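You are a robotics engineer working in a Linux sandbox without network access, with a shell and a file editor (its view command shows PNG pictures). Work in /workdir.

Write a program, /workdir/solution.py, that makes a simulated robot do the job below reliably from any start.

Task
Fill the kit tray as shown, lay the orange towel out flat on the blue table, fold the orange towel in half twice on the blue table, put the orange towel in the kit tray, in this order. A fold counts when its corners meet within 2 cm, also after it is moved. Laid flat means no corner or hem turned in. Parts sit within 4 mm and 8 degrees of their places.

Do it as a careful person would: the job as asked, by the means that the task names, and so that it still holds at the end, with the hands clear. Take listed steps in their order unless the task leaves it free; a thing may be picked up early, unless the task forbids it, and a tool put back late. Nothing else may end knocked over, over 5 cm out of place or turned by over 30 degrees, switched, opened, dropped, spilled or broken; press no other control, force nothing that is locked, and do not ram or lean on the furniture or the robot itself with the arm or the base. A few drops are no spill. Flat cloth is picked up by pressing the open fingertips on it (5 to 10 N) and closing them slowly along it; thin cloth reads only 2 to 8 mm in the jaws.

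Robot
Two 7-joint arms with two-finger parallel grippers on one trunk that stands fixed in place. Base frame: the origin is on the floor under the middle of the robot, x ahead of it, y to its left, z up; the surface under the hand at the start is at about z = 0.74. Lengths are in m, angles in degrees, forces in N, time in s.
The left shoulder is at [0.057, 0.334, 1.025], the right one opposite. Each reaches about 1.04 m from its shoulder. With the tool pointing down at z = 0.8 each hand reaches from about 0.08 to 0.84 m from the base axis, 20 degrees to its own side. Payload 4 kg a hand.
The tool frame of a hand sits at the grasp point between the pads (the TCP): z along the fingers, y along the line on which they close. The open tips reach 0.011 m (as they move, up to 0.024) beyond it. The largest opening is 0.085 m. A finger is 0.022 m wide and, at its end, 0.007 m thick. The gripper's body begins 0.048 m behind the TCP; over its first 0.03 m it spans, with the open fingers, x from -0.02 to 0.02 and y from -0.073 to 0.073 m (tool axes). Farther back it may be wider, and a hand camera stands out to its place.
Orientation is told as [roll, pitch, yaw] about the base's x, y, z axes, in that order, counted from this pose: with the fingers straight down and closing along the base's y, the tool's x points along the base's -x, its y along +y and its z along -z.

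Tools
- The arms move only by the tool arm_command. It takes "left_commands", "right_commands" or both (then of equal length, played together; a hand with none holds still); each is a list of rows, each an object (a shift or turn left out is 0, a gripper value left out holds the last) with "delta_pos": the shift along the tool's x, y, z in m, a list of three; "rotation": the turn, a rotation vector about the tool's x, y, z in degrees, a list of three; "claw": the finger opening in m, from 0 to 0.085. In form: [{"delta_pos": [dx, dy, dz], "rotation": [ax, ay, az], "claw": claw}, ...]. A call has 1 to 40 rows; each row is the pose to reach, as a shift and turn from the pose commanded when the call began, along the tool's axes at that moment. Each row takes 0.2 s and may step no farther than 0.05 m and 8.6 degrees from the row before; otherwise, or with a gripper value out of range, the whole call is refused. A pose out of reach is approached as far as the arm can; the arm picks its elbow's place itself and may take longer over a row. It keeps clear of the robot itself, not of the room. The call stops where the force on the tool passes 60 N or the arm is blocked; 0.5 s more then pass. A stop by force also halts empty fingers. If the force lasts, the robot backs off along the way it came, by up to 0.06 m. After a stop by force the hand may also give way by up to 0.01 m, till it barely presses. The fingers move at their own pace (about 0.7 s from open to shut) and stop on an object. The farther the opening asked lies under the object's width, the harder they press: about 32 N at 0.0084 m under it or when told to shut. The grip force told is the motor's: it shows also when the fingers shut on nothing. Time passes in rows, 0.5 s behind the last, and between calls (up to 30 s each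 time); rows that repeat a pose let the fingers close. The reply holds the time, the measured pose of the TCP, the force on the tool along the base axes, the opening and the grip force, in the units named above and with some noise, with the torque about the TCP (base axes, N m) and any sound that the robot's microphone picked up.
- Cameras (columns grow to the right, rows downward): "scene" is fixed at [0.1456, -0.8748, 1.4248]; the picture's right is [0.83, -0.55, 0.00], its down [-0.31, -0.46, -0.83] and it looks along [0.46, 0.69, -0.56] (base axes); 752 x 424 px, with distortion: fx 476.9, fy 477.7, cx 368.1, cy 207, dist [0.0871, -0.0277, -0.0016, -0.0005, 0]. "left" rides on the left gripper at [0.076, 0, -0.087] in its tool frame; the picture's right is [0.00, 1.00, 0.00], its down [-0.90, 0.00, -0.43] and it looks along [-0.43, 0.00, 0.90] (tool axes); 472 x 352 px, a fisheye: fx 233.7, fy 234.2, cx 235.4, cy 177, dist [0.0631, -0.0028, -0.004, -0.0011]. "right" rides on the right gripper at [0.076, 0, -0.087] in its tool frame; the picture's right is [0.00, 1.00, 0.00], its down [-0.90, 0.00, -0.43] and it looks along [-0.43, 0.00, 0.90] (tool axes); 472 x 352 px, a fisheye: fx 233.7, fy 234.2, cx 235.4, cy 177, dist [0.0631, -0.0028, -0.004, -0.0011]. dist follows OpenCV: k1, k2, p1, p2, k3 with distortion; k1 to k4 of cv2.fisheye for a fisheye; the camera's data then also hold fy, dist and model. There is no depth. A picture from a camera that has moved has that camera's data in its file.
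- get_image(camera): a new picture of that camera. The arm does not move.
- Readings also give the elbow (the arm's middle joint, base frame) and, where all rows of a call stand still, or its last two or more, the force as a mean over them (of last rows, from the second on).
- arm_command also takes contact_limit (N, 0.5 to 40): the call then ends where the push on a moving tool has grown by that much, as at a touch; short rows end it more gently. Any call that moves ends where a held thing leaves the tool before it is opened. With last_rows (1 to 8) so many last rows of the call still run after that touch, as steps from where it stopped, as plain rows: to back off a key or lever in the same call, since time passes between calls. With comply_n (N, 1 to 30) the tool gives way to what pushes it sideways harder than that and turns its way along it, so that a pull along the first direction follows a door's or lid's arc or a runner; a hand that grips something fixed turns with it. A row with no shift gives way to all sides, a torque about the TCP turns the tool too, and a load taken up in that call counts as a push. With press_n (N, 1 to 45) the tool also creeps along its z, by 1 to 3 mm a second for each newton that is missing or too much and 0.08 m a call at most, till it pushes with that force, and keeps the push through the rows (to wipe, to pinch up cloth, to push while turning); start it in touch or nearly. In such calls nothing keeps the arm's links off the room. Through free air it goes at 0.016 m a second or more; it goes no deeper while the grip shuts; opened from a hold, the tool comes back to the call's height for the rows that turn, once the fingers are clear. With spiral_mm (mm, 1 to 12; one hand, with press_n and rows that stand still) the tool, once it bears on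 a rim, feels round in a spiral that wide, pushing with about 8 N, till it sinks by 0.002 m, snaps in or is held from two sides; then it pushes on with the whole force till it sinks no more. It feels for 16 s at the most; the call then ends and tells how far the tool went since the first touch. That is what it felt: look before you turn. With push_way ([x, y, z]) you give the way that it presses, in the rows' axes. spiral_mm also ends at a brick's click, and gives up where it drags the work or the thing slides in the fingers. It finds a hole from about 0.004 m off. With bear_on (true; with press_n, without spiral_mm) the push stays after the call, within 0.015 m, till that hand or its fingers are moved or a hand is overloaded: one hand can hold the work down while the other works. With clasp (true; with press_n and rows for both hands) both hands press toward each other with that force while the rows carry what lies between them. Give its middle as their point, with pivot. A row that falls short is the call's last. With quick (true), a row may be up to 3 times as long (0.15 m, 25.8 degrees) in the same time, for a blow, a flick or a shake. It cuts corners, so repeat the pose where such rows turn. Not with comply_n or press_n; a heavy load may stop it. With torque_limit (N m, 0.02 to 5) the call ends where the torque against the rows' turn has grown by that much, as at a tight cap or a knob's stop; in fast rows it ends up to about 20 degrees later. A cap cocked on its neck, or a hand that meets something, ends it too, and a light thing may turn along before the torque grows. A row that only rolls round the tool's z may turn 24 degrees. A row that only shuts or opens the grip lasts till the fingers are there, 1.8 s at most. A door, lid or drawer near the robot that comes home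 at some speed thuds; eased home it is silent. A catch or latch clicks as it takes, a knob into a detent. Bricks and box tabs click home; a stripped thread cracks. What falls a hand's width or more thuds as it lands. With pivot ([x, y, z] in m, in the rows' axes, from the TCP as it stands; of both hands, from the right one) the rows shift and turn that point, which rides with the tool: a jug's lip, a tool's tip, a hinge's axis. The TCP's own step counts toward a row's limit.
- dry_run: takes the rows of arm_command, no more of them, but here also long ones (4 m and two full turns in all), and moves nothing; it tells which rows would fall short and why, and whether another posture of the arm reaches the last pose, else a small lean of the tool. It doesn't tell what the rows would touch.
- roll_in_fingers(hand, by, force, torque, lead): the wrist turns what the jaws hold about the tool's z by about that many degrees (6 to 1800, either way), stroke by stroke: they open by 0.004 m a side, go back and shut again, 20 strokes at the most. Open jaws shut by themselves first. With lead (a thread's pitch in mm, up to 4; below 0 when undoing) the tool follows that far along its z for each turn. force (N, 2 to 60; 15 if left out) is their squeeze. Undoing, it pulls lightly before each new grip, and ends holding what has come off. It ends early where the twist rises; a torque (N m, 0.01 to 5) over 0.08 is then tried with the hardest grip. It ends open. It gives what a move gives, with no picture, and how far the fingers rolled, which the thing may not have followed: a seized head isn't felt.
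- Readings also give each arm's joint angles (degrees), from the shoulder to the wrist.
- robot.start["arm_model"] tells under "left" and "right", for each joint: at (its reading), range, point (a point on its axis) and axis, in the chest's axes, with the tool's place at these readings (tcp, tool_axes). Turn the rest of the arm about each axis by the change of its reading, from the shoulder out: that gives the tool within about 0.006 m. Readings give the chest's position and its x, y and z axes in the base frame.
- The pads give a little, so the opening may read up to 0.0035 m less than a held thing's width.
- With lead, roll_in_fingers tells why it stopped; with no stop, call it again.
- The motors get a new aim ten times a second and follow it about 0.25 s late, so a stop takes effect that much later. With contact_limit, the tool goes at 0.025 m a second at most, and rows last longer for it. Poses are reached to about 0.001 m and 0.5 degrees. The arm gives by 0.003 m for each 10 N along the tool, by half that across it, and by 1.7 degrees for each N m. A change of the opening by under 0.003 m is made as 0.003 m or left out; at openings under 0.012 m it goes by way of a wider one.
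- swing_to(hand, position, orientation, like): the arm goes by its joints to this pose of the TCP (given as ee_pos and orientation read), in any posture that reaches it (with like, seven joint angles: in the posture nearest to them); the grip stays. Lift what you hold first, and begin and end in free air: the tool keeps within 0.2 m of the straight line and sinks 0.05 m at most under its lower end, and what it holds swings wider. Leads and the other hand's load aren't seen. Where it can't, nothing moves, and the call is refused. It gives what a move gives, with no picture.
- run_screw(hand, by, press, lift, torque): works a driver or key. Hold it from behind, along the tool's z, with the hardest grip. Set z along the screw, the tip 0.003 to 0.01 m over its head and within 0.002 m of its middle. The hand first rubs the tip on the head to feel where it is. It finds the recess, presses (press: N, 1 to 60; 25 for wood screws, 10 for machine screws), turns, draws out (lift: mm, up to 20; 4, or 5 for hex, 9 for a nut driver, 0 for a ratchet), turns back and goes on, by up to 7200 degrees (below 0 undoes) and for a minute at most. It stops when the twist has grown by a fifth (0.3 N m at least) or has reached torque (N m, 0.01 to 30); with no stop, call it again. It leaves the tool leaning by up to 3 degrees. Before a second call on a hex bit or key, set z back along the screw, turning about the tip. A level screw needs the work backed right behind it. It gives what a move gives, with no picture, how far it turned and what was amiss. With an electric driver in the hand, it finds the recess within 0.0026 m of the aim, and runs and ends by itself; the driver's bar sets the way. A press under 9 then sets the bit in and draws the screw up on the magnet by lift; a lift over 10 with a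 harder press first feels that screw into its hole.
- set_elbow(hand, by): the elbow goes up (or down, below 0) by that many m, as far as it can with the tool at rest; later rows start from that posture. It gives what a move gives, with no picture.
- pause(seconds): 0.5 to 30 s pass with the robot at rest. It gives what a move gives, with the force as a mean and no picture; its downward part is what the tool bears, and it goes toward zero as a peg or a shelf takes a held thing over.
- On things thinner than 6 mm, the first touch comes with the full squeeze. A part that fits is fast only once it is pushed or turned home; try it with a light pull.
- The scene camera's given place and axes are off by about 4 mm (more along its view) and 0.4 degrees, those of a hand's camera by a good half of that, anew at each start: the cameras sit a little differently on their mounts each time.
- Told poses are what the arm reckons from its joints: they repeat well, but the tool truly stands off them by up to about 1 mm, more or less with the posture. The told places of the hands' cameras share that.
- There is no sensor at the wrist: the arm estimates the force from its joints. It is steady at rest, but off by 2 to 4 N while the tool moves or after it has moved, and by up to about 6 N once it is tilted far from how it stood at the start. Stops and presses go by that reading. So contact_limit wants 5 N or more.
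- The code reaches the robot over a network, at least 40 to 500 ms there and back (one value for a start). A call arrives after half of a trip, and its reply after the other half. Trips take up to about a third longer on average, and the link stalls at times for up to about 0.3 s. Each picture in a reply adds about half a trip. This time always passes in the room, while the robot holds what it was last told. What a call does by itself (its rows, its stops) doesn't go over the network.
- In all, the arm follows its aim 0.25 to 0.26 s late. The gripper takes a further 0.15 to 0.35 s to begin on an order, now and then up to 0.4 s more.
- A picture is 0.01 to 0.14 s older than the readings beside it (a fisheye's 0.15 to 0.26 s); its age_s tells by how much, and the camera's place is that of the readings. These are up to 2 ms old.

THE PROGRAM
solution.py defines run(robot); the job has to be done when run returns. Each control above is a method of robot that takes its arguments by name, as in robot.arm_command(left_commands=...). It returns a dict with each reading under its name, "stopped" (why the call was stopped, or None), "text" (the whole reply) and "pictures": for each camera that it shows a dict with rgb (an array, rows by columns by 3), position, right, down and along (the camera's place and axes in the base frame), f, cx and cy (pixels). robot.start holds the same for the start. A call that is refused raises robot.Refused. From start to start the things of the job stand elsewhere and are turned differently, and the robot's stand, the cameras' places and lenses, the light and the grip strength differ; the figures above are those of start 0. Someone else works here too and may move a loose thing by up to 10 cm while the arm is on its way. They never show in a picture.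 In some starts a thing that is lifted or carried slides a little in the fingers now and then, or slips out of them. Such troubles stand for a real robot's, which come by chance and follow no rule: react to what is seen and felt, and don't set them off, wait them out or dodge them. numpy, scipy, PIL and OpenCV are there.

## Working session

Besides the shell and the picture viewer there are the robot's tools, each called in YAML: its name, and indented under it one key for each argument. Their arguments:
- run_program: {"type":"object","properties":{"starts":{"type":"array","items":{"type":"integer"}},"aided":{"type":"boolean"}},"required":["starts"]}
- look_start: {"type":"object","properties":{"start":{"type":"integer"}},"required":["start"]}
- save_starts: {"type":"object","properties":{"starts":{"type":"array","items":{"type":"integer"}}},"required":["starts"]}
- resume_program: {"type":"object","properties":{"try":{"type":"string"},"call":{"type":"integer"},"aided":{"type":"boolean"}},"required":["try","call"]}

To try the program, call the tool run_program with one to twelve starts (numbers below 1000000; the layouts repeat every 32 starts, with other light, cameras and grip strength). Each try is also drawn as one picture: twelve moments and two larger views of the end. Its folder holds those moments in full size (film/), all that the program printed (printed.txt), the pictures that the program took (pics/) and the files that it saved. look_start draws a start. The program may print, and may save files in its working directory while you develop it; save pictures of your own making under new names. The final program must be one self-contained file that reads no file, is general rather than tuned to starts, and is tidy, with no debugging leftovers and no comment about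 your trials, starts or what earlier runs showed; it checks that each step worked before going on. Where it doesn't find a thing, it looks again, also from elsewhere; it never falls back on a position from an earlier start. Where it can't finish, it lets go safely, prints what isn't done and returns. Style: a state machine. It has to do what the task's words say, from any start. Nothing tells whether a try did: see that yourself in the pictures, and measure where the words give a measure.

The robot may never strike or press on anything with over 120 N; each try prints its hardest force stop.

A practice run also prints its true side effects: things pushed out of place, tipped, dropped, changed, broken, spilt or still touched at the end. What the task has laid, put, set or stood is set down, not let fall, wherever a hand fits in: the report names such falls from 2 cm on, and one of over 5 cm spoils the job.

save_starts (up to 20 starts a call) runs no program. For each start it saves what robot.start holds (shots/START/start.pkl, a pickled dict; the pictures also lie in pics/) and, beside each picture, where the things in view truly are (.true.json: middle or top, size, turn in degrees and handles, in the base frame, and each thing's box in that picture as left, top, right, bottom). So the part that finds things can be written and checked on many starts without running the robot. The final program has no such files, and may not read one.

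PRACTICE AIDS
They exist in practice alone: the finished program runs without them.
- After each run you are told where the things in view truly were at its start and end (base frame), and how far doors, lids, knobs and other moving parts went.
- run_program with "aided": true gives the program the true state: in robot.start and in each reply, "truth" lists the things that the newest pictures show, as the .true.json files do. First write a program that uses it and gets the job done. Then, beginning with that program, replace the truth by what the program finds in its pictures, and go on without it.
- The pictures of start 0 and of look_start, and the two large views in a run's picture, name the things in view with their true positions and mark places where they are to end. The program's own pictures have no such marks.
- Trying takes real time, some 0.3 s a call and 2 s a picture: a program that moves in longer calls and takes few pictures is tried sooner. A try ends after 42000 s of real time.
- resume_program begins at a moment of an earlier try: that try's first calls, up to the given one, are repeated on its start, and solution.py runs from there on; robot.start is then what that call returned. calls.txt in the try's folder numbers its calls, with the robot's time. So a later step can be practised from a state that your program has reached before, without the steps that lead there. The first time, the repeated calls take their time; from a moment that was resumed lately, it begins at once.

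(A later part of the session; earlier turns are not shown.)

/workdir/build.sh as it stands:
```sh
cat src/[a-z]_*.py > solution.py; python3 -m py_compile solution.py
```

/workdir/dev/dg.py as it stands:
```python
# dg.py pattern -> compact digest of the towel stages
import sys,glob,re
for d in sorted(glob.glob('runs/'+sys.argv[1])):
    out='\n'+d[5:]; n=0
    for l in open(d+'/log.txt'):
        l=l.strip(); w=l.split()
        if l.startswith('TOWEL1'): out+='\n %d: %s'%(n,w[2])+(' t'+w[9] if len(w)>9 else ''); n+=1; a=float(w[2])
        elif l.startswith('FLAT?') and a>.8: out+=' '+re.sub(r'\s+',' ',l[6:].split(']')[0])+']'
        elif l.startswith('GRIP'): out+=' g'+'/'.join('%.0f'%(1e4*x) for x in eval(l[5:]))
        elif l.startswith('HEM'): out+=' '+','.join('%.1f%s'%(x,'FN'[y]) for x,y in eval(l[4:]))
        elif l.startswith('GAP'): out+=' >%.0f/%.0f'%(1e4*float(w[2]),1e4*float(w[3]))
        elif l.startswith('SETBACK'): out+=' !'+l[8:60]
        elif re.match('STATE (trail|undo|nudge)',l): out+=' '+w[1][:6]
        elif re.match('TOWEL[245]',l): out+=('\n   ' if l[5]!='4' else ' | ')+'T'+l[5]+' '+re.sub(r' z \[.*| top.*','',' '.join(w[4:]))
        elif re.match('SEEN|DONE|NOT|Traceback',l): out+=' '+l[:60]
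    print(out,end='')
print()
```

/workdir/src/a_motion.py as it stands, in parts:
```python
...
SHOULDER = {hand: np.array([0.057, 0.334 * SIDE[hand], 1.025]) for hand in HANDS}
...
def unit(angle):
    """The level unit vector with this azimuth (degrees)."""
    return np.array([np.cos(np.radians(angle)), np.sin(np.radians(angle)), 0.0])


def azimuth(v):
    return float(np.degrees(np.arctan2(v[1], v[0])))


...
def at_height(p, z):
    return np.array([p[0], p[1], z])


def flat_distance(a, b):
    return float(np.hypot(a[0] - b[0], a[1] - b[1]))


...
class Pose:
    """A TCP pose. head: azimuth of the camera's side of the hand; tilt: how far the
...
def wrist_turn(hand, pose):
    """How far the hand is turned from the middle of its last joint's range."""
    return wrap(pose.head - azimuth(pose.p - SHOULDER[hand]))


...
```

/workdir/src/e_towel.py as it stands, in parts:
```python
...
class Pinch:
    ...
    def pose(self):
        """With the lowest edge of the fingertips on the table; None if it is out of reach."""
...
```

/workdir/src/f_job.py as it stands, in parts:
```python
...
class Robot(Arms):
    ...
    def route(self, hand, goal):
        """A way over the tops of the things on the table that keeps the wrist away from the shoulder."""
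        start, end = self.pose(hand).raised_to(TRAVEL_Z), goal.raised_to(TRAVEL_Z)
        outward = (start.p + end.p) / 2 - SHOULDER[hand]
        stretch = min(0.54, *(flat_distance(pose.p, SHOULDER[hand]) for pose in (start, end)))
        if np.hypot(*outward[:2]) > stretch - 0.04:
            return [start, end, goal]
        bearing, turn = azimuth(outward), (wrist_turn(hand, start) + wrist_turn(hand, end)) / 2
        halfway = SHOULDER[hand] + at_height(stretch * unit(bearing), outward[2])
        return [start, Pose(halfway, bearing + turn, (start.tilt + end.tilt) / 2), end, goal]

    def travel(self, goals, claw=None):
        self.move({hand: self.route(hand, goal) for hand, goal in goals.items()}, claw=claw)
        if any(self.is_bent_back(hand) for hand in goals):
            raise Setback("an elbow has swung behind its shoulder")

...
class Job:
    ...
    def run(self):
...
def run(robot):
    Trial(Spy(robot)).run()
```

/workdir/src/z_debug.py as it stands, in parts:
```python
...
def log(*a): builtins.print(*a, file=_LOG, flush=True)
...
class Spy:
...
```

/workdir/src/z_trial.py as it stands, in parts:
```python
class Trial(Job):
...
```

run_program:
  starts: [35,36,37,42,40,43,33,38,39,44,50,51]
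  aided: true

```text
start 35: the program crashed; ended at 479 s after 199 calls; force stops 0; side effects: none; picture: runs/041_start35/film.png
truly, at the start (base frame, m): gloss bottle middle [0.448, 0.126, 0.798], turned 71.0 degrees; rain repellent bottle middle [0.419, 0.006, 0.783], turned 79.0 degrees; scent vial middle [0.717, 0.179, 0.773], turned -67.0 degrees; wax pot middle [0.499, 0.312, 0.764], turned 93.0 degrees; applicator block middle [0.456, 0.218, 0.766], turned -31.0 degrees; orange towel middle [0.59, 0.073, 0.76], its own corners [[0.64, 0.145, 0.743], [0.676, 0.006, 0.746], [0.58, -0.06, 0.743], [0.502, 0.189, 0.743]], 35% lying open; blue table top [0.744, -0.11, 0.74], turned -90.0 degrees; kit tray top [0.545, -0.445, 0.744], turned -90.0 degrees; kit tray middle [0.58, -0.445, 0.756], turned -90.0 degrees
truly, at the end (base frame, m): gloss bottle middle [0.703, -0.348, 0.806], turned 26.0 degrees; rain repellent bottle middle [0.702, -0.396, 0.791], turned -56.0 degrees; scent vial middle [0.702, -0.436, 0.781], turned -21.0 degrees; wax pot middle [0.703, -0.488, 0.772], turned 79.0 degrees; applicator block middle [0.703, -0.544, 0.774], turned -90.0 degrees; orange towel middle [0.59, 0.073, 0.76], its own corners [[0.64, 0.145, 0.743], [0.676, 0.006, 0.746], [0.58, -0.06, 0.743], [0.502, 0.189, 0.743]], 35% lying open; blue table top [0.744, -0.11, 0.74], turned -90.0 degrees; kit tray top [0.545, -0.445, 0.744], turned -90.0 degrees; folded t-shirt middle [0.615, 0.878, 0.769], turned -89.0 degrees; folded t-shirt middle [0.611, 0.868, 0.749], turned -91.0 degrees
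Traceback (most recent call last):
  File "solution.py", line 1703, in run
    Trial(Spy(robot)).run()
    ~~~~~~~~~~~~~~~~~~~~~^^
  File "solution.py", line 1315, in run
    state = state()
  File "solution.py", line 1552, in pick_towel_up
    self.take_one_layer(pinches)
    ~~~~~~~~~~~~~~~~~~~^^^^^^^^^
  File "solution.py", line 1538, in take_one_layer
    robot.pinch(pinches, press=7 if pinches[0].slope else 5)
    ~~~~~~~~~~~^^^^^^^^^^^^^^^^^^^^^^^^^^^^^^^^^^^^^^^^^^^^^
  File "solution.py", line 1255, in pinch
    self.travel({pinch.hand: pinch.pose.shifted(0.025 * UP) for pinch in pinches}, claw=opening)
    ~~~~~~~~~~~^^^^^^^^^^^^^^^^^^^^^^^^^^^^^^^^^^^^^^^^^^^^^^^^^^^^^^^^^^^^^^^^^^^^^^^^^^^^^^^^^
  File "solution.py", line 1222, in travel
    self.move({hand: self.route(hand, goal) for hand, goal in goals.items()}, claw=claw)
    ~~~~~~~~~^^^^^^^^^^^^^^^^^^^^^^^^^^^^^^^^^^^^^^^^^^^^^^^^^^^^^^^^^^^^^^^^^^^^^^^^^^^
  File "solution.py", line 181, in move
    stopped = self.follow(paths, **options)
  File "solution.py", line 166, in follow
    rows = self._interpolate(paths, step)
  File "solution.py", line 217, in _interpolate
    knots = np.array([[numbers(hand, pose) for pose in [self.pose(hand), *path]]
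ValueError: setting an array element with a sequence. The requested array has an inhomogeneous shape after 1 dimensions. The detected shape was (2,) + inhomogeneous part.

start 36: the program crashed; ended at 40 s after 17 calls; force stops 0; side effects: none; picture: runs/041_start36/film.png
truly, at the start (base frame, m): gloss bottle middle [0.597, 0.397, 0.798], turned 3.0 degrees; rain repellent bottle middle [0.498, 0.238, 0.783], turned 148.0 degrees; scent vial middle [0.601, 0.303, 0.773], turned 68.0 degrees; wax pot middle [0.727, 0.473, 0.764], turned 43.0 degrees; applicator block middle [0.527, 0.39, 0.766], turned 10.0 degrees; orange towel middle [0.73, 0.123, 0.76], its own corners [[0.767, 0.205, 0.743], [0.826, 0.071, 0.745], [0.745, -0.007, 0.743], [0.608, 0.215, 0.743]], 34% lying open; blue table top [0.794, -0.06, 0.74], turned -90.0 degrees; kit tray top [0.595, -0.395, 0.744], turned -90.0 degrees
truly, at the end (base frame, m): gloss bottle middle [0.597, 0.397, 0.798], turned 3.0 degrees; rain repellent bottle middle [0.498, 0.238, 0.783], turned 148.0 degrees; scent vial middle [0.601, 0.303, 0.773], turned 68.0 degrees; wax pot middle [0.727, 0.473, 0.764], turned 43.0 degrees; applicator block middle [0.527, 0.39, 0.766], turned 10.0 degrees; orange towel middle [0.73, 0.123, 0.76], its own corners [[0.767, 0.205, 0.743], [0.826, 0.071, 0.745], [0.745, -0.007, 0.743], [0.608, 0.215, 0.743]], 34% lying open; blue table top [0.794, -0.06, 0.74], turned -90.0 degrees; kit tray top [0.595, -0.395, 0.744], turned -90.0 degrees; kit tray middle [0.63, -0.395, 0.756], turned -90.0 degrees; leaflet middle [0.938, -0.45, 0.873], turned -92.0 degrees; folded t-shirt middle [0.665, 0.928, 0.769], turned -89.0 degrees; folded t-shirt middle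 [0.661, 0.918, 0.749], turned -91.0 degrees
Traceback (most recent call last):
  File "solution.py", line 1703, in run
    Trial(Spy(robot)).run()
    ~~~~~~~~~~~~~~~~~~~~~^^
  File "solution.py", line 1315, in run
    state = state()
  File "solution.py", line 1392, in survey
    views = robot.look({hand: robot.viewpoint(hand, targets[hand], 0.44) for hand in HANDS})
  File "solution.py", line 1240, in look
    self.travel(poses, claw=OPEN)
    ~~~~~~~~~~~^^^^^^^^^^^^^^^^^^
  File "solution.py", line 1222, in travel
    self.move({hand: self.route(hand, goal) for hand, goal in goals.items()}, claw=claw)
    ~~~~~~~~~^^^^^^^^^^^^^^^^^^^^^^^^^^^^^^^^^^^^^^^^^^^^^^^^^^^^^^^^^^^^^^^^^^^^^^^^^^^
  File "solution.py", line 181, in move
    stopped = self.follow(paths, **options)
  File "solution.py", line 166, in follow
    rows = self._interpolate(paths, step)
  File "solution.py", line 217, in _interpolate
    knots = np.array([[numbers(hand, pose) for pose in [self.pose(hand), *path]]
ValueError: setting an array element with a sequence. The requested array has an inhomogeneous shape after 1 dimensions. The detected shape was (2,) + inhomogeneous part.

start 37: the program crashed; ended at 743 s after 331 calls; force stops 0; side effects: none; picture: runs/041_start37/film.png
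truly, at the start (base frame, m): gloss bottle middle [0.48, 0.34, 0.798], turned 25.0 degrees; rain repellent bottle middle [0.743, 0.313, 0.783], turned 75.0 degrees; scent vial middle [0.49, 0.25, 0.773], turned -20.0 degrees; wax pot middle [0.689, 0.423, 0.764], turned -15.0 degrees; applicator block middle [0.74, 0.513, 0.766], turned 105.0 degrees; orange towel middle [0.692, 0.166, 0.76], its own corners [[0.737, 0.238, 0.743], [0.777, 0.097, 0.747], [0.676, 0.033, 0.743], [0.599, 0.279, 0.743]], 35% lying open; blue table top [0.794, -0.01, 0.74], turned -90.0 degrees; kit tray top [0.595, -0.345, 0.744], turned -90.0 degrees
truly, at the end (base frame, m): gloss bottle middle [0.752, -0.25, 0.806], turned -89.0 degrees; rain repellent bottle middle [0.752, -0.296, 0.791], turned 84.0 degrees; scent vial middle [0.753, -0.337, 0.781], turned -5.0 degrees; wax pot middle [0.751, -0.389, 0.772], turned -158.0 degrees; applicator block middle [0.646, -0.191, 0.754], turned -19.0 degrees; orange towel middle [0.692, 0.166, 0.76], its own corners [[0.737, 0.238, 0.743], [0.777, 0.097, 0.747], [0.676, 0.033, 0.743], [0.599, 0.279, 0.743]], 35% lying open; blue table top [0.794, -0.01, 0.74], turned -90.0 degrees; kit tray top [0.595, -0.346, 0.744], turned -90.0 degrees; wheel nut middle [0.54, -0.95, 0.755], turned -90.0 degrees; wheel nut middle [0.635, -0.94, 0.755], turned -90.0 degrees; folded t-shirt middle [0.665, 0.978, 0.769], turned -89.0 degrees; folded t-shirt middle [0.661, 0.968, 0.749], turned -91.0 degrees
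Traceback (most recent call last):
  File "solution.py", line 1703, in run
    Trial(Spy(robot)).run()
    ~~~~~~~~~~~~~~~~~~~~~^^
  File "solution.py", line 1315, in run
    state = state()
  File "solution.py", line 1392, in survey
    views = robot.look({hand: robot.viewpoint(hand, targets[hand], 0.44) for hand in HANDS})
  File "solution.py", line 1240, in look
    self.travel(poses, claw=OPEN)
    ~~~~~~~~~~~^^^^^^^^^^^^^^^^^^
  File "solution.py", line 1222, in travel
    self.move({hand: self.route(hand, goal) for hand, goal in goals.items()}, claw=claw)
    ~~~~~~~~~^^^^^^^^^^^^^^^^^^^^^^^^^^^^^^^^^^^^^^^^^^^^^^^^^^^^^^^^^^^^^^^^^^^^^^^^^^^
  File "solution.py", line 181, in move
    stopped = self.follow(paths, **options)
  File "solution.py", line 166, in follow
    rows = self._interpolate(paths, step)
  File "solution.py", line 217, in _interpolate
    knots = np.array([[numbers(hand, pose) for pose in [self.pose(hand), *path]]
ValueError: setting an array element with a sequence. The requested array has an inhomogeneous shape after 1 dimensions. The detected shape was (2,) + inhomogeneous part.

start 42: the program crashed; ended at 580 s after 271 calls; force stops 0; side effects: none; picture: runs/041_start42/film.png
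truly, at the start (base frame, m): gloss bottle middle [0.575, 0.289, 0.798], turned 34.0 degrees; rain repellent bottle middle [0.742, 0.259, 0.783], turned -32.0 degrees; scent vial middle [0.631, 0.483, 0.773], turned -137.0 degrees; wax pot middle [0.436, 0.161, 0.764], turned -6.0 degrees; applicator block middle [0.596, 0.36, 0.766], turned -67.0 degrees; orange towel middle [0.673, 0.144, 0.76], its own corners [[0.721, 0.217, 0.744], [0.757, 0.077, 0.747], [0.675, 0.015, 0.743], [0.569, 0.265, 0.743]], 34% lying open; blue table top [0.744, -0.06, 0.74], turned -90.0 degrees; kit tray top [0.545, -0.395, 0.744], turned -90.0 degrees
truly, at the end (base frame, m): gloss bottle middle [0.702, -0.3, 0.806], turned -12.0 degrees; rain repellent bottle middle [0.702, -0.349, 0.791], turned 170.0 degrees; scent vial middle [0.703, -0.39, 0.781], turned 52.0 degrees; wax pot middle [0.701, -0.44, 0.772], turned -110.0 degrees; applicator block middle [0.703, -0.498, 0.774], turned 90.0 degrees; orange towel middle [0.673, 0.144, 0.76], its own corners [[0.721, 0.217, 0.744], [0.757, 0.077, 0.747], [0.675, 0.015, 0.743], [0.574, 0.294, 0.743]], 35% lying open; blue table top [0.744, -0.06, 0.74], turned -90.0 degrees; kit tray top [0.545, -0.396, 0.744], turned -90.0 degrees; folded t-shirt middle [0.615, 0.928, 0.769], turned -89.0 degrees; folded t-shirt middle [0.611, 0.918, 0.749], turned -91.0 degrees
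Traceback (most recent call last):
  File "solution.py", line 1703, in run
    Trial(Spy(robot)).run()
    ~~~~~~~~~~~~~~~~~~~~~^^
  File "solution.py", line 1315, in run
    state = state()
  File "solution.py", line 1552, in pick_towel_up
    self.take_one_layer(pinches)
    ~~~~~~~~~~~~~~~~~~~^^^^^^^^^
  File "solution.py", line 1538, in take_one_layer
    robot.pinch(pinches, press=7 if pinches[0].slope else 5)
    ~~~~~~~~~~~^^^^^^^^^^^^^^^^^^^^^^^^^^^^^^^^^^^^^^^^^^^^^
  File "solution.py", line 1255, in pinch
    self.travel({pinch.hand: pinch.pose.shifted(0.025 * UP) for pinch in pinches}, claw=opening)
    ~~~~~~~~~~~^^^^^^^^^^^^^^^^^^^^^^^^^^^^^^^^^^^^^^^^^^^^^^^^^^^^^^^^^^^^^^^^^^^^^^^^^^^^^^^^^
  File "solution.py", line 1222, in travel
    self.move({hand: self.route(hand, goal) for hand, goal in goals.items()}, claw=claw)
    ~~~~~~~~~^^^^^^^^^^^^^^^^^^^^^^^^^^^^^^^^^^^^^^^^^^^^^^^^^^^^^^^^^^^^^^^^^^^^^^^^^^^
  File "solution.py", line 181, in move
    stopped = self.follow(paths, **options)
  File "solution.py", line 166, in follow
    rows = self._interpolate(paths, step)
  File "solution.py", line 217, in _interpolate
    knots = np.array([[numbers(hand, pose) for pose in [self.pose(hand), *path]]
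ValueError: setting an array element with a sequence. The requested array has an inhomogeneous shape after 1 dimensions. The detected shape was (2,) + inhomogeneous part.

start 40: the program crashed; ended at 437 s after 207 calls; force stops 0; side effects: none; picture: runs/041_start40/film.png
truly, at the start (base frame, m): gloss bottle middle [0.502, 0.279, 0.798], turned 49.0 degrees; rain repellent bottle middle [0.43, 0.351, 0.783], turned 128.0 degrees; scent vial middle [0.435, -0.001, 0.773], turned -130.0 degrees; wax pot middle [0.428, 0.185, 0.764], turned 45.0 degrees; applicator block middle [0.713, 0.226, 0.766], turned -174.0 degrees; orange towel middle [0.647, 0.055, 0.76], its own corners [[0.697, 0.145, 0.745], [0.744, 0.004, 0.743], [0.683, -0.07, 0.743], [0.518, 0.176, 0.743]], 35% lying open; blue table top [0.744, -0.11, 0.74], turned -90.0 degrees; kit tray top [0.545, -0.445, 0.744], turned -90.0 degrees
truly, at the end (base frame, m): gloss bottle middle [0.704, -0.353, 0.806], turned -11.0 degrees; rain repellent bottle middle [0.704, -0.399, 0.791], turned 156.0 degrees; scent vial middle [0.701, -0.441, 0.781], turned -59.0 degrees; wax pot middle [0.42, 0.279, 0.764], turned 39.0 degrees; applicator block middle [0.713, 0.226, 0.766], turned -174.0 degrees; orange towel middle [0.647, 0.055, 0.76], its own corners [[0.697, 0.145, 0.745], [0.744, 0.004, 0.743], [0.683, -0.07, 0.743], [0.518, 0.176, 0.743]], 35% lying open; blue table top [0.744, -0.11, 0.74], turned -90.0 degrees; kit tray top [0.545, -0.445, 0.744], turned -92.0 degrees; folded t-shirt middle [0.615, 0.878, 0.769], turned -89.0 degrees; folded t-shirt middle [0.611, 0.868, 0.749], turned -91.0 degrees; wheel nut middle [0.49, -1.05, 0.755], turned -90.0 degrees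; wheel nut middle [0.585, -1.04, 0.755], turned -90.0 degrees
Traceback (most recent call last):
  File "solution.py", line 1703, in run
    Trial(Spy(robot)).run()
    ~~~~~~~~~~~~~~~~~~~~~^^
  File "solution.py", line 1315, in run
    state = state()
  File "solution.py", line 1392, in survey
    views = robot.look({hand: robot.viewpoint(hand, targets[hand], 0.44) for hand in HANDS})
  File "solution.py", line 1240, in look
    self.travel(poses, claw=OPEN)
    ~~~~~~~~~~~^^^^^^^^^^^^^^^^^^
  File "solution.py", line 1222, in travel
    self.move({hand: self.route(hand, goal) for hand, goal in goals.items()}, claw=claw)
    ~~~~~~~~~^^^^^^^^^^^^^^^^^^^^^^^^^^^^^^^^^^^^^^^^^^^^^^^^^^^^^^^^^^^^^^^^^^^^^^^^^^^
  File "solution.py", line 181, in move
    stopped = self.follow(paths, **options)
  File "solution.py", line 166, in follow
    rows = self._interpolate(paths, step)
  File "solution.py", line 217, in _interpolate
    knots = np.array([[numbers(hand, pose) for pose in [self.pose(hand), *path]]
ValueError: setting an array element with a sequence. The requested array has an inhomogeneous shape after 1 dimensions. The detected shape was (2,) + inhomogeneous part.

start 43: the program crashed; ended at 38 s after 17 calls; force stops 0; side effects: none; picture: runs/041_start43/film.png
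truly, at the start (base frame, m): gloss bottle middle [0.476, 0.16, 0.798], turned -176.0 degrees; rain repellent bottle middle [0.718, 0.434, 0.783], turned -135.0 degrees; scent vial middle [0.624, 0.462, 0.773], turned -76.0 degrees; wax pot middle [0.52, 0.34, 0.764], turned -53.0 degrees; applicator block middle [0.517, 0.249, 0.766], turned -134.0 degrees; orange towel middle [0.678, 0.124, 0.76], its own corners [[0.727, 0.197, 0.744], [0.765, 0.055, 0.744], [0.653, -0.015, 0.752], [0.59, 0.248, 0.743]], 36% lying open; blue table top [0.794, -0.06, 0.74], turned -90.0 degrees; kit tray top [0.595, -0.395, 0.744], turned -90.0 degrees; kit tray middle [0.63, -0.395, 0.756], turned -90.0 degrees
truly, at the end (base frame, m): gloss bottle middle [0.476, 0.16, 0.798], turned -176.0 degrees; rain repellent bottle middle [0.718, 0.434, 0.783], turned -135.0 degrees; scent vial middle [0.624, 0.462, 0.773], turned -76.0 degrees; wax pot middle [0.52, 0.34, 0.764], turned -53.0 degrees; applicator block middle [0.517, 0.249, 0.766], turned -134.0 degrees; orange towel middle [0.678, 0.124, 0.76], its own corners [[0.727, 0.197, 0.744], [0.765, 0.055, 0.744], [0.653, -0.015, 0.752], [0.59, 0.248, 0.743]], 36% lying open; blue table top [0.794, -0.06, 0.74], turned -90.0 degrees; kit tray top [0.595, -0.395, 0.744], turned -90.0 degrees; kit tray middle [0.63, -0.395, 0.756], turned -90.0 degrees; leaflet middle [0.988, -0.356, 0.873], turned -90.0 degrees; folded t-shirt middle [0.665, 0.928, 0.769], turned -89.0 degrees; folded t-shirt middle [0.661, 0.918, 0.749], turned -91.0 degrees
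Traceback (most recent call last):
  File "solution.py", line 1703, in run
    Trial(Spy(robot)).run()
    ~~~~~~~~~~~~~~~~~~~~~^^
  File "solution.py", line 1315, in run
    state = state()
  File "solution.py", line 1392, in survey
    views = robot.look({hand: robot.viewpoint(hand, targets[hand], 0.44) for hand in HANDS})
  File "solution.py", line 1240, in look
    self.travel(poses, claw=OPEN)
    ~~~~~~~~~~~^^^^^^^^^^^^^^^^^^
  File "solution.py", line 1222, in travel
    self.move({hand: self.route(hand, goal) for hand, goal in goals.items()}, claw=claw)
    ~~~~~~~~~^^^^^^^^^^^^^^^^^^^^^^^^^^^^^^^^^^^^^^^^^^^^^^^^^^^^^^^^^^^^^^^^^^^^^^^^^^^
  File "solution.py", line 181, in move
    stopped = self.follow(paths, **options)
  File "solution.py", line 166, in follow
    rows = self._interpolate(paths, step)
  File "solution.py", line 217, in _interpolate
    knots = np.array([[numbers(hand, pose) for pose in [self.pose(hand), *path]]
ValueError: setting an array element with a sequence. The requested array has an inhomogeneous shape after 1 dimensions. The detected shape was (2,) + inhomogeneous part.

start 33: the program crashed; ended at 481 s after 217 calls; force stops 0; side effects: none; picture: runs/041_start33/film.png
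truly, at the start (base frame, m): gloss bottle middle [0.679, 0.177, 0.798], turned -85.0 degrees; rain repellent bottle middle [0.47, 0.203, 0.783], turned 141.0 degrees; scent vial middle [0.654, 0.234, 0.773], turned 0.0 degrees; wax pot middle [0.427, 0.045, 0.764], turned -146.0 degrees; applicator block middle [0.468, 0.277, 0.766], turned 45.0 degrees; orange towel middle [0.589, 0.009, 0.759], its own corners [[0.638, 0.082, 0.744], [0.676, -0.061, 0.744], [0.561, -0.133, 0.752], [0.501, 0.169, 0.743]], 37% lying open; blue table top [0.744, -0.16, 0.74], turned -90.0 degrees; kit tray top [0.545, -0.495, 0.744], turned -90.0 degrees
truly, at the end (base frame, m): gloss bottle middle [0.712, -0.401, 0.806], turned -146.0 degrees; rain repellent bottle middle [0.711, -0.45, 0.791], turned 5.0 degrees; scent vial middle [0.71, -0.491, 0.781], turned -144.0 degrees; wax pot middle [0.709, -0.543, 0.772], turned 138.0 degrees; applicator block middle [0.708, -0.598, 0.774], turned -91.0 degrees; orange towel middle [0.589, 0.009, 0.759], its own corners [[0.638, 0.082, 0.744], [0.676, -0.061, 0.744], [0.561, -0.133, 0.752], [0.501, 0.169, 0.743]], 37% lying open; blue table top [0.744, -0.16, 0.74], turned -90.0 degrees; kit tray top [0.553, -0.496, 0.744], turned -91.0 degrees; folded t-shirt middle [0.615, 0.828, 0.769], turned -89.0 degrees; folded t-shirt middle [0.611, 0.818, 0.749], turned -91.0 degrees
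Traceback (most recent call last):
  File "solution.py", line 1703, in run
    Trial(Spy(robot)).run()
    ~~~~~~~~~~~~~~~~~~~~~^^
  File "solution.py", line 1315, in run
    state = state()
  File "solution.py", line 1552, in pick_towel_up
    self.take_one_layer(pinches)
    ~~~~~~~~~~~~~~~~~~~^^^^^^^^^
  File "solution.py", line 1538, in take_one_layer
    robot.pinch(pinches, press=7 if pinches[0].slope else 5)
    ~~~~~~~~~~~^^^^^^^^^^^^^^^^^^^^^^^^^^^^^^^^^^^^^^^^^^^^^
  File "solution.py", line 1255, in pinch
    self.travel({pinch.hand: pinch.pose.shifted(0.025 * UP) for pinch in pinches}, claw=opening)
    ~~~~~~~~~~~^^^^^^^^^^^^^^^^^^^^^^^^^^^^^^^^^^^^^^^^^^^^^^^^^^^^^^^^^^^^^^^^^^^^^^^^^^^^^^^^^
  File "solution.py", line 1222, in travel
    self.move({hand: self.route(hand, goal) for hand, goal in goals.items()}, claw=claw)
    ~~~~~~~~~^^^^^^^^^^^^^^^^^^^^^^^^^^^^^^^^^^^^^^^^^^^^^^^^^^^^^^^^^^^^^^^^^^^^^^^^^^^
  File "solution.py", line 181, in move
    stopped = self.follow(paths, **options)
  File "solution.py", line 166, in follow
    rows = self._interpolate(paths, step)
  File "solution.py", line 217, in _interpolate
    knots = np.array([[numbers(hand, pose) for pose in [self.pose(hand), *path]]
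ValueError: setting an array element with a sequence. The requested array has an inhomogeneous shape after 1 dimensions. The detected shape was (2,) + inhomogeneous part.

start 38: the program crashed; ended at 43 s after 17 calls; force stops 0; side effects: none; picture: runs/041_start38/film.png
truly, at the start (base frame, m): gloss bottle middle [0.622, 0.216, 0.798], turned -87.0 degrees; rain repellent bottle middle [0.456, 0.188, 0.783], turned 14.0 degrees; scent vial middle [0.698, 0.316, 0.773], turned -123.0 degrees; wax pot middle [0.479, 0.0, 0.764], turned -100.0 degrees; applicator block middle [0.493, 0.34, 0.766], turned -6.0 degrees; orange towel middle [0.682, -0.016, 0.759], its own corners [[0.718, 0.059, 0.743], [0.77, -0.082, 0.743], [0.681, -0.147, 0.743], [0.583, 0.133, 0.743]], 36% lying open; blue table top [0.794, -0.16, 0.74], turned -90.0 degrees; kit tray top [0.595, -0.495, 0.744], turned -90.0 degrees
truly, at the end (base frame, m): gloss bottle middle [0.622, 0.216, 0.798], turned -87.0 degrees; rain repellent bottle middle [0.456, 0.188, 0.783], turned 14.0 degrees; scent vial middle [0.698, 0.316, 0.773], turned -123.0 degrees; wax pot middle [0.479, 0.0, 0.764], turned -100.0 degrees; applicator block middle [0.493, 0.34, 0.766], turned -6.0 degrees; orange towel middle [0.682, -0.016, 0.759], its own corners [[0.718, 0.059, 0.743], [0.77, -0.082, 0.743], [0.681, -0.147, 0.743], [0.583, 0.133, 0.743]], 36% lying open; blue table top [0.794, -0.16, 0.74], turned -90.0 degrees; kit tray top [0.595, -0.495, 0.744], turned -90.0 degrees; kit tray middle [0.63, -0.495, 0.756], turned -90.0 degrees; leaflet middle [0.965, -0.527, 0.873], turned -91.0 degrees; folded t-shirt middle [0.665, 0.828, 0.769], turned -89.0 degrees; folded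 t-shirt middle [0.661, 0.818, 0.749], turned -91.0 degrees
Traceback (most recent call last):
  File "solution.py", line 1703, in run
    Trial(Spy(robot)).run()
    ~~~~~~~~~~~~~~~~~~~~~^^
  File "solution.py", line 1315, in run
    state = state()
  File "solution.py", line 1392, in survey
    views = robot.look({hand: robot.viewpoint(hand, targets[hand], 0.44) for hand in HANDS})
  File "solution.py", line 1240, in look
    self.travel(poses, claw=OPEN)
    ~~~~~~~~~~~^^^^^^^^^^^^^^^^^^
  File "solution.py", line 1222, in travel
    self.move({hand: self.route(hand, goal) for hand, goal in goals.items()}, claw=claw)
    ~~~~~~~~~^^^^^^^^^^^^^^^^^^^^^^^^^^^^^^^^^^^^^^^^^^^^^^^^^^^^^^^^^^^^^^^^^^^^^^^^^^^
  File "solution.py", line 181, in move
    stopped = self.follow(paths, **options)
  File "solution.py", line 166, in follow
    rows = self._interpolate(paths, step)
  File "solution.py", line 217, in _interpolate
    knots = np.array([[numbers(hand, pose) for pose in [self.pose(hand), *path]]
ValueError: setting an array element with a sequence. The requested array has an inhomogeneous shape after 1 dimensions. The detected shape was (2,) + inhomogeneous part.

start 39: the program crashed; ended at 512 s after 252 calls; force stops 0; side effects: none; picture: runs/041_start39/film.png
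truly, at the start (base frame, m): gloss bottle middle [0.492, 0.543, 0.798], turned 161.0 degrees; rain repellent bottle middle [0.408, 0.286, 0.783], turned -151.0 degrees; scent vial middle [0.593, 0.424, 0.773], turned -108.0 degrees; wax pot middle [0.502, 0.434, 0.764], turned -179.0 degrees; applicator block middle [0.453, 0.138, 0.766], turned -88.0 degrees; orange towel middle [0.667, 0.198, 0.76], its own corners [[0.713, 0.27, 0.743], [0.752, 0.132, 0.746], [0.66, 0.066, 0.743], [0.574, 0.352, 0.743]], 36% lying open; blue table top [0.744, -0.01, 0.74], turned -90.0 degrees; kit tray top [0.545, -0.345, 0.744], turned -90.0 degrees
truly, at the end (base frame, m): gloss bottle middle [0.703, -0.247, 0.806], turned 86.0 degrees; rain repellent bottle middle [0.702, -0.295, 0.791], turned -121.0 degrees; scent vial middle [0.703, -0.338, 0.781], turned 80.0 degrees; wax pot middle [0.702, -0.39, 0.772], turned 42.0 degrees; applicator block middle [0.703, -0.444, 0.774], turned 90.0 degrees; orange towel middle [0.667, 0.198, 0.76], its own corners [[0.713, 0.27, 0.743], [0.752, 0.132, 0.746], [0.66, 0.066, 0.743], [0.574, 0.352, 0.743]], 36% lying open; blue table top [0.744, -0.01, 0.74], turned -90.0 degrees; kit tray top [0.545, -0.345, 0.744], turned -90.0 degrees; folded t-shirt middle [0.615, 0.978, 0.769], turned -89.0 degrees; folded t-shirt middle [0.611, 0.968, 0.749], turned -91.0 degrees
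Traceback (most recent call last):
  File "solution.py", line 1703, in run
    Trial(Spy(robot)).run()
    ~~~~~~~~~~~~~~~~~~~~~^^
  File "solution.py", line 1315, in run
    state = state()
  File "solution.py", line 1552, in pick_towel_up
    self.take_one_layer(pinches)
    ~~~~~~~~~~~~~~~~~~~^^^^^^^^^
  File "solution.py", line 1538, in take_one_layer
    robot.pinch(pinches, press=7 if pinches[0].slope else 5)
    ~~~~~~~~~~~^^^^^^^^^^^^^^^^^^^^^^^^^^^^^^^^^^^^^^^^^^^^^
  File "solution.py", line 1255, in pinch
    self.travel({pinch.hand: pinch.pose.shifted(0.025 * UP) for pinch in pinches}, claw=opening)
    ~~~~~~~~~~~^^^^^^^^^^^^^^^^^^^^^^^^^^^^^^^^^^^^^^^^^^^^^^^^^^^^^^^^^^^^^^^^^^^^^^^^^^^^^^^^^
  File "solution.py", line 1222, in travel
    self.move({hand: self.route(hand, goal) for hand, goal in goals.items()}, claw=claw)
    ~~~~~~~~~^^^^^^^^^^^^^^^^^^^^^^^^^^^^^^^^^^^^^^^^^^^^^^^^^^^^^^^^^^^^^^^^^^^^^^^^^^^
  File "solution.py", line 181, in move
    stopped = self.follow(paths, **options)
  File "solution.py", line 166, in follow
    rows = self._interpolate(paths, step)
  File "solution.py", line 217, in _interpolate
    knots = np.array([[numbers(hand, pose) for pose in [self.pose(hand), *path]]
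ValueError: setting an array element with a sequence. The requested array has an inhomogeneous shape after 1 dimensions. The detected shape was (2,) + inhomogeneous part.

start 44: the program crashed; ended at 296 s after 133 calls; force stops 0; side effects: none; picture: runs/041_start44/film.png
truly, at the start (base frame, m): gloss bottle middle [0.583, 0.283, 0.798], turned 81.0 degrees; rain repellent bottle middle [0.732, 0.223, 0.783], turned 79.0 degrees; scent vial middle [0.554, 0.095, 0.773], turned -8.0 degrees; wax pot middle [0.506, 0.17, 0.764], turned 90.0 degrees; applicator block middle [0.761, 0.288, 0.766], turned 90.0 degrees; orange towel middle [0.767, 0.047, 0.76], its own corners [[0.814, 0.124, 0.744], [0.853, -0.023, 0.745], [0.767, -0.088, 0.758], [0.677, 0.193, 0.743]], 35% lying open; blue table top [0.844, -0.11, 0.74], turned -90.0 degrees; kit tray top [0.645, -0.445, 0.744], turned -90.0 degrees
truly, at the end (base frame, m): gloss bottle middle [0.803, -0.348, 0.806], turned 35.0 degrees; rain repellent bottle middle [0.803, -0.396, 0.791], turned 57.0 degrees; scent vial middle [0.774, -0.246, 0.751], turned -42.0 degrees; wax pot middle [0.506, 0.17, 0.764], turned 90.0 degrees; applicator block middle [0.761, 0.288, 0.766], turned 90.0 degrees; orange towel middle [0.767, 0.047, 0.76], its own corners [[0.814, 0.124, 0.744], [0.853, -0.023, 0.745], [0.767, -0.088, 0.758], [0.677, 0.193, 0.743]], 35% lying open; blue table top [0.844, -0.11, 0.74], turned -90.0 degrees; kit tray top [0.646, -0.445, 0.744], turned -90.0 degrees; folded t-shirt middle [0.715, 0.878, 0.769], turned -89.0 degrees
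Traceback (most recent call last):
  File "solution.py", line 1703, in run
    Trial(Spy(robot)).run()
    ~~~~~~~~~~~~~~~~~~~~~^^
  File "solution.py", line 1315, in run
    state = state()
  File "solution.py", line 1392, in survey
    views = robot.look({hand: robot.viewpoint(hand, targets[hand], 0.44) for hand in HANDS})
  File "solution.py", line 1240, in look
    self.travel(poses, claw=OPEN)
    ~~~~~~~~~~~^^^^^^^^^^^^^^^^^^
  File "solution.py", line 1222, in travel
    self.move({hand: self.route(hand, goal) for hand, goal in goals.items()}, claw=claw)
    ~~~~~~~~~^^^^^^^^^^^^^^^^^^^^^^^^^^^^^^^^^^^^^^^^^^^^^^^^^^^^^^^^^^^^^^^^^^^^^^^^^^^
  File "solution.py", line 181, in move
    stopped = self.follow(paths, **options)
  File "solution.py", line 166, in follow
    rows = self._interpolate(paths, step)
  File "solution.py", line 217, in _interpolate
    knots = np.array([[numbers(hand, pose) for pose in [self.pose(hand), *path]]
ValueError: setting an array element with a sequence. The requested array has an inhomogeneous shape after 1 dimensions. The detected shape was (2,) + inhomogeneous part.

start 50: the program crashed; ended at 37 s after 17 calls; force stops 0; side effects: none; picture: runs/041_start50/film.png
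truly, at the start (base frame, m): gloss bottle middle [0.488, 0.161, 0.798], turned 3.0 degrees; rain repellent bottle middle [0.457, 0.005, 0.783], turned 8.0 degrees; scent vial middle [0.707, 0.235, 0.773], turned 18.0 degrees; wax pot middle [0.713, 0.159, 0.764], turned 24.0 degrees; applicator block middle [0.434, 0.297, 0.766], turned 177.0 degrees; orange towel middle [0.607, -0.036, 0.76], its own corners [[0.657, 0.05, 0.745], [0.707, -0.083, 0.745], [0.635, -0.171, 0.758], [0.482, 0.088, 0.743]], 36% lying open; blue table top [0.744, -0.21, 0.74], turned -90.0 degrees; kit tray top [0.545, -0.545, 0.744], turned -90.0 degrees; kit tray middle [0.58, -0.545, 0.756], turned -90.0 degrees
truly, at the end (base frame, m): gloss bottle middle [0.488, 0.161, 0.798], turned 3.0 degrees; rain repellent bottle middle [0.457, 0.005, 0.783], turned 8.0 degrees; scent vial middle [0.707, 0.235, 0.773], turned 18.0 degrees; wax pot middle [0.713, 0.159, 0.764], turned 24.0 degrees; applicator block middle [0.434, 0.297, 0.766], turned 177.0 degrees; orange towel middle [0.607, -0.036, 0.76], its own corners [[0.657, 0.05, 0.745], [0.707, -0.083, 0.745], [0.635, -0.171, 0.758], [0.482, 0.088, 0.743]], 36% lying open; blue table top [0.744, -0.21, 0.74], turned -90.0 degrees; kit tray top [0.545, -0.545, 0.744], turned -90.0 degrees; kit tray middle [0.58, -0.545, 0.756], turned -90.0 degrees; leaflet middle [0.925, -0.591, 0.873], turned -73.0 degrees; folded t-shirt middle [0.615, 0.778, 0.769], turned -89.0 degrees; folded t-shirt middle [0.611, 0.768, 0.749], turned -91.0 degrees
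Traceback (most recent call last):
  File "solution.py", line 1703, in run
    Trial(Spy(robot)).run()
    ~~~~~~~~~~~~~~~~~~~~~^^
  File "solution.py", line 1315, in run
    state = state()
  File "solution.py", line 1392, in survey
    views = robot.look({hand: robot.viewpoint(hand, targets[hand], 0.44) for hand in HANDS})
  File "solution.py", line 1240, in look
    self.travel(poses, claw=OPEN)
    ~~~~~~~~~~~^^^^^^^^^^^^^^^^^^
  File "solution.py", line 1222, in travel
    self.move({hand: self.route(hand, goal) for hand, goal in goals.items()}, claw=claw)
    ~~~~~~~~~^^^^^^^^^^^^^^^^^^^^^^^^^^^^^^^^^^^^^^^^^^^^^^^^^^^^^^^^^^^^^^^^^^^^^^^^^^^
  File "solution.py", line 181, in move
    stopped = self.follow(paths, **options)
  File "solution.py", line 166, in follow
    rows = self._interpolate(paths, step)
  File "solution.py", line 217, in _interpolate
    knots = np.array([[numbers(hand, pose) for pose in [self.pose(hand), *path]]
ValueError: setting an array element with a sequence. The requested array has an inhomogeneous shape after 1 dimensions. The detected shape was (2,) + inhomogeneous part.

start 51: the program crashed; ended at 873 s after 335 calls; force stops 0; side effects: none; picture: runs/041_start51/film.png
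truly, at the start (base frame, m): gloss bottle middle [0.495, 0.375, 0.798], turned 127.0 degrees; rain repellent bottle middle [0.503, 0.475, 0.783], turned 171.0 degrees; scent vial middle [0.714, 0.417, 0.773], turned -12.0 degrees; wax pot middle [0.62, 0.416, 0.764], turned -41.0 degrees; applicator block middle [0.485, 0.053, 0.766], turned -54.0 degrees; orange towel middle [0.625, 0.18, 0.76], its own corners [[0.665, 0.256, 0.743], [0.72, 0.123, 0.746], [0.622, 0.044, 0.743], [0.524, 0.33, 0.743]], 36% lying open; blue table top [0.744, -0.01, 0.74], turned -90.0 degrees; kit tray top [0.545, -0.345, 0.744], turned -90.0 degrees; kit tray middle [0.58, -0.345, 0.756], turned -90.0 degrees
truly, at the end (base frame, m): gloss bottle middle [0.703, -0.246, 0.806], turned 81.0 degrees; rain repellent bottle middle [0.704, -0.294, 0.791], turned 140.0 degrees; scent vial middle [0.703, -0.336, 0.781], turned -173.0 degrees; wax pot middle [0.703, -0.387, 0.772], turned 169.0 degrees; applicator block middle [0.704, -0.443, 0.774], turned 90.0 degrees; orange towel middle [0.511, 0.087, 0.746], its own corners [[0.592, 0.265, 0.748], [0.597, -0.083, 0.743], [0.59, -0.088, 0.747], [0.593, 0.248, 0.753]], 51% lying open; blue table top [0.744, -0.01, 0.74], turned -90.0 degrees; kit tray top [0.546, -0.344, 0.744], turned -90.0 degrees; folded t-shirt middle [0.611, 0.968, 0.749], turned -91.0 degrees
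Traceback (most recent call last):
  File "solution.py", line 1703, in run
    Trial(Spy(robot)).run()
    ~~~~~~~~~~~~~~~~~~~~~^^
  File "solution.py", line 1315, in run
    state = state()
  File "solution.py", line 1645, in check_first_fold
    self.close_up({"left": towel.outermost[3], "right": towel.outermost[2]})
    ~~~~~~~~~~~~~^^^^^^^^^^^^^^^^^^^^^^^^^^^^^^^^^^^^^^^^^^^^^^^^^^^^^^^^^^^
  File "solution.py", line 1639, in close_up
    views = robot.look({hand: robot.viewpoint(hand, corner.point, 0.17) for hand, corner in corners.items()})
  File "solution.py", line 1240, in look
    self.travel(poses, claw=OPEN)
    ~~~~~~~~~~~^^^^^^^^^^^^^^^^^^
  File "solution.py", line 1222, in travel
    self.move({hand: self.route(hand, goal) for hand, goal in goals.items()}, claw=claw)
    ~~~~~~~~~^^^^^^^^^^^^^^^^^^^^^^^^^^^^^^^^^^^^^^^^^^^^^^^^^^^^^^^^^^^^^^^^^^^^^^^^^^^
  File "solution.py", line 181, in move
    stopped = self.follow(paths, **options)
  File "solution.py", line 166, in follow
    rows = self._interpolate(paths, step)
  File "solution.py", line 217, in _interpolate
    knots = np.array([[numbers(hand, pose) for pose in [self.pose(hand), *path]]
ValueError: setting an array element with a sequence. The requested array has an inhomogeneous shape after 1 dimensions. The detected shape was (2,) + inhomogeneous part.
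```

```bash
cd /workdir; python3 dev/dg.py "041_*"
```

```text
041_start33
 0: 0.35 t78 3.7N,8.2F
041_start35
 0: 0.33 t75 5.0N,9.4F
041_start36
041_start37 !a move ended early (stopped in row 39 (right hand):  !a move ended early (out of reach) !a move ended early (stopped in row 17 (right hand): 
041_start38
041_start39 !the wax pot has moved
 0: 0.33 t75 6.7N
041_start40 !a move ended early (stopped in row 36 (right hand):  !the wax pot has moved
041_start42 !the wax pot has moved
 0: 0.34 t75 5.4N
041_start43
041_start44 !a move ended early (stopped in row 28 (right hand): 
041_start50
041_start51 !the applicator block does not go into its pocket
 0: 0.35 t75 3.3N,8.8F g39/28 >23/28
 1: 0.96 t11 [341 326 339 342] 3.0N,7.9F g44/32 >44/28
 2: 0.98 t8 [342 338 343 340] g44/32
   T2 362 177 L (1 -17) R (-7 -5)
```

```bash
cd /workdir && python3 - <<'E'
p='src/f_job.py'; s=open(p).read()
old=s[s.index("        outward = (start.p + end.p) / 2"):s.index("    def travel")]
new='''        outward = (start.p + end.p) / 2 - SHOULDER[hand]
        stretch = max(np.hypot(*outward[:2]), min(0.54, *(flat_distance(pose.p, SHOULDER[hand]) for pose in (start, end))))
        bearing, turn = azimuth(outward), (wrist_turn(hand, start) + wrist_turn(hand, end)) / 2
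        halfway = SHOULDER[hand] + at_height(stretch * unit(bearing), outward[2])
        return [start, Pose(halfway, bearing + turn, (start.tilt + end.tilt) / 2, (start.roll + end.roll) / 2), end, goal]

'''
s=s.replace(old,new)
s=s.replace("""    Trial(Spy(robot)).run()""","""    try: Trial(Spy(robot)).run()
    except Exception: log(__import__('traceback').format_exc())""")
open(p,'w').write(s)
E
grep -E "^(PLAN|SETBACK|PART appli (close|again))" runs/041_start37/log.txt | tail -22 | cut -c1-170; grep -B3 "SETBACK a move ended early (out of" runs/041_start37/log.txt | cut -c1-330;  grep -B9 -A3 "SETBACK" runs/041_start51/log.txt | cut -c1-250; grep -h "spiral" runs/041_start{33,40,42}/log.txt | sed 's/.*touch://'
```

```text
PLAN right <0.478 0.335 0.816 h60 t20 r0> <0.749 -0.248 0.824 h0 t20 r0> 0.6573305526023783 True
SETBACK a move ended early (stopped in row 39 (right hand): the held thing left the tool; the commanded pose is now the measured one)
PLAN left <0.683 -0.175 0.775 h-174 t-35 r0> <0.635 -0.140 0.765 h-39 t55 r0> 8.36271613740168 False
SETBACK a move ended early (out of reach)
PLAN right <0.689 -0.166 0.767 h26 t0 r0> <0.585 0.025 0.767 h34 t0 r0> 0.5093591588238257 False
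PLAN right <0.543 -0.003 0.764 h33 t55 r0> <0.552 -0.002 0.805 h-26 t-35 r0> 3.7633135775620845 False
PLAN right <0.544 -0.002 0.817 h30 t10 r0> <0.750 -0.248 0.825 h0 t10 r0> 0.16863148161971672 True
PLAN left <0.743 0.310 0.795 h0 t0 r0> <0.498 -0.000 0.795 h-37 t0 r0> 2.097079037936836 False
PLAN right <0.499 -0.002 0.794 h30 t10 r0> <0.751 -0.298 0.802 h75 t10 r0> 1.1006270362016999 True
PLAN right <0.487 0.247 0.795 h60 t10 r0> <0.752 -0.339 0.803 h75 t10 r0> 1.140729716749476 True
PLAN left <0.689 0.422 0.788 h15 t0 r0> <0.498 -0.000 0.788 h-37 t0 r0> 1.4188140024368334 False
PLAN right <0.495 -0.001 0.788 h30 t10 r0> <0.752 -0.388 0.796 h-60 t10 r0> 0.4189406396167361 True
PART appli close [ 0.6 -1.7  0. ] lean 0/0 yaw 1
PLAN left <0.739 0.511 0.793 h16 t10 r0> <0.497 0.001 0.793 h-67 t10 r0> 2.4466295424028806 False
PART appli again q0.68 [ 1.3 -2.   0. ] lean 0/0 yaw 0
PART appli close [-1.7 -0.4  0. ] lean 0/0 yaw 0
PLAN right <0.494 -0.002 0.792 h24 t20 r0> <0.753 -0.442 0.800 h-90 t20 r0> 1.2069444666939426 True
PART appli again q0.74 [0.8 0.8 0. ] lean 0/0 yaw 0
SETBACK a move ended early (stopped in row 17 (right hand): the held thing left the tool; the commanded pose is now the measured one)
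STATE carry_part
CARRY 34 [0.012 0.054 0.036 0.018 0.018 0.018 0.018 0.017 0.014 0.011 0.008 0.003]
   #65 151.6 l [0.6843, -0.1693, 0.8272] [-0.4, -32.1, 22.4] F [0.2, 0.0, 0.0] w 0.0364 36.7 q [50, 84, -12, 2, 43, 83, 107]  ['left hand out of reach, approached as far as the arm can: row 6 (row 6: joint 4 at its end (1 is at the shoulder); short by 0.002 m and 7.0 degrees)']
SETBACK a move ended early (out of reach)
STATE insert_part
   #231 598.0 r [0.7028, -0.4432, 0.8402] [-0.2, -0.3, 90.1] F [1.0, 1.4, -0.4] w 0.0357 12.1 q [10, 66, 60, 53, -53, 83, -56]  
   #232 pic right
TRAY share 0.33 [1.  1.2] 0.1
PART appli held [  0.9 -12.4  10.8] lean 0/0 yaw 0
   #233 600.4 r [0.7045, -0.4414, 0.8374] [0.2, 0.0, 90.1] F [0.7, 0.1, -0.2] w 0.0357 12.4 q [10, 66, 60, 52, -53, 84, -56]  
   #234 602.4 r [0.7048, -0.4425, 0.8324] [-0.1, 0.4, 90.1] F [0.8, 0.5, 0.0] w 0.0357 12.6 q [10, 66, 60, 53, -52, 82, -56] {'contact_limit': 7} ["stopped in row 5 (right hand): the force on the tool changed by as much as was asked; the commanded po
DEPTH 31.9
DEPTH 31.9
SETBACK the applicator block does not go into its pocket
STATE recover
   #235 607.4 r [0.6938, -0.5217, 0.8174] [0.0, 0.4, 163.4] F [1.9, -0.2, -0.4] w 0.0357 12.0 q [0, 65, 48, 51, -44, 78, 20]  
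   #236 609.5 r [0.6943, -0.5215, 0.8025] [-0.1, 0.5, 163.4] F [2.4, 0.6, 1.1] w 0.0357 12.7 q [-1, 66, 47, 52, -44, 76, 21] {'contact_limit': 7} ["stopped in row 6 (right hand): the force on the tool changed by as much as was asked; the commanded po
 [0.0061, -0.0023, -0.0011]']
 [-0.0011, -0.0066, -0.0004]']
```

```bash
cd /workdir
sh build.sh
```

```text
(no output)
```

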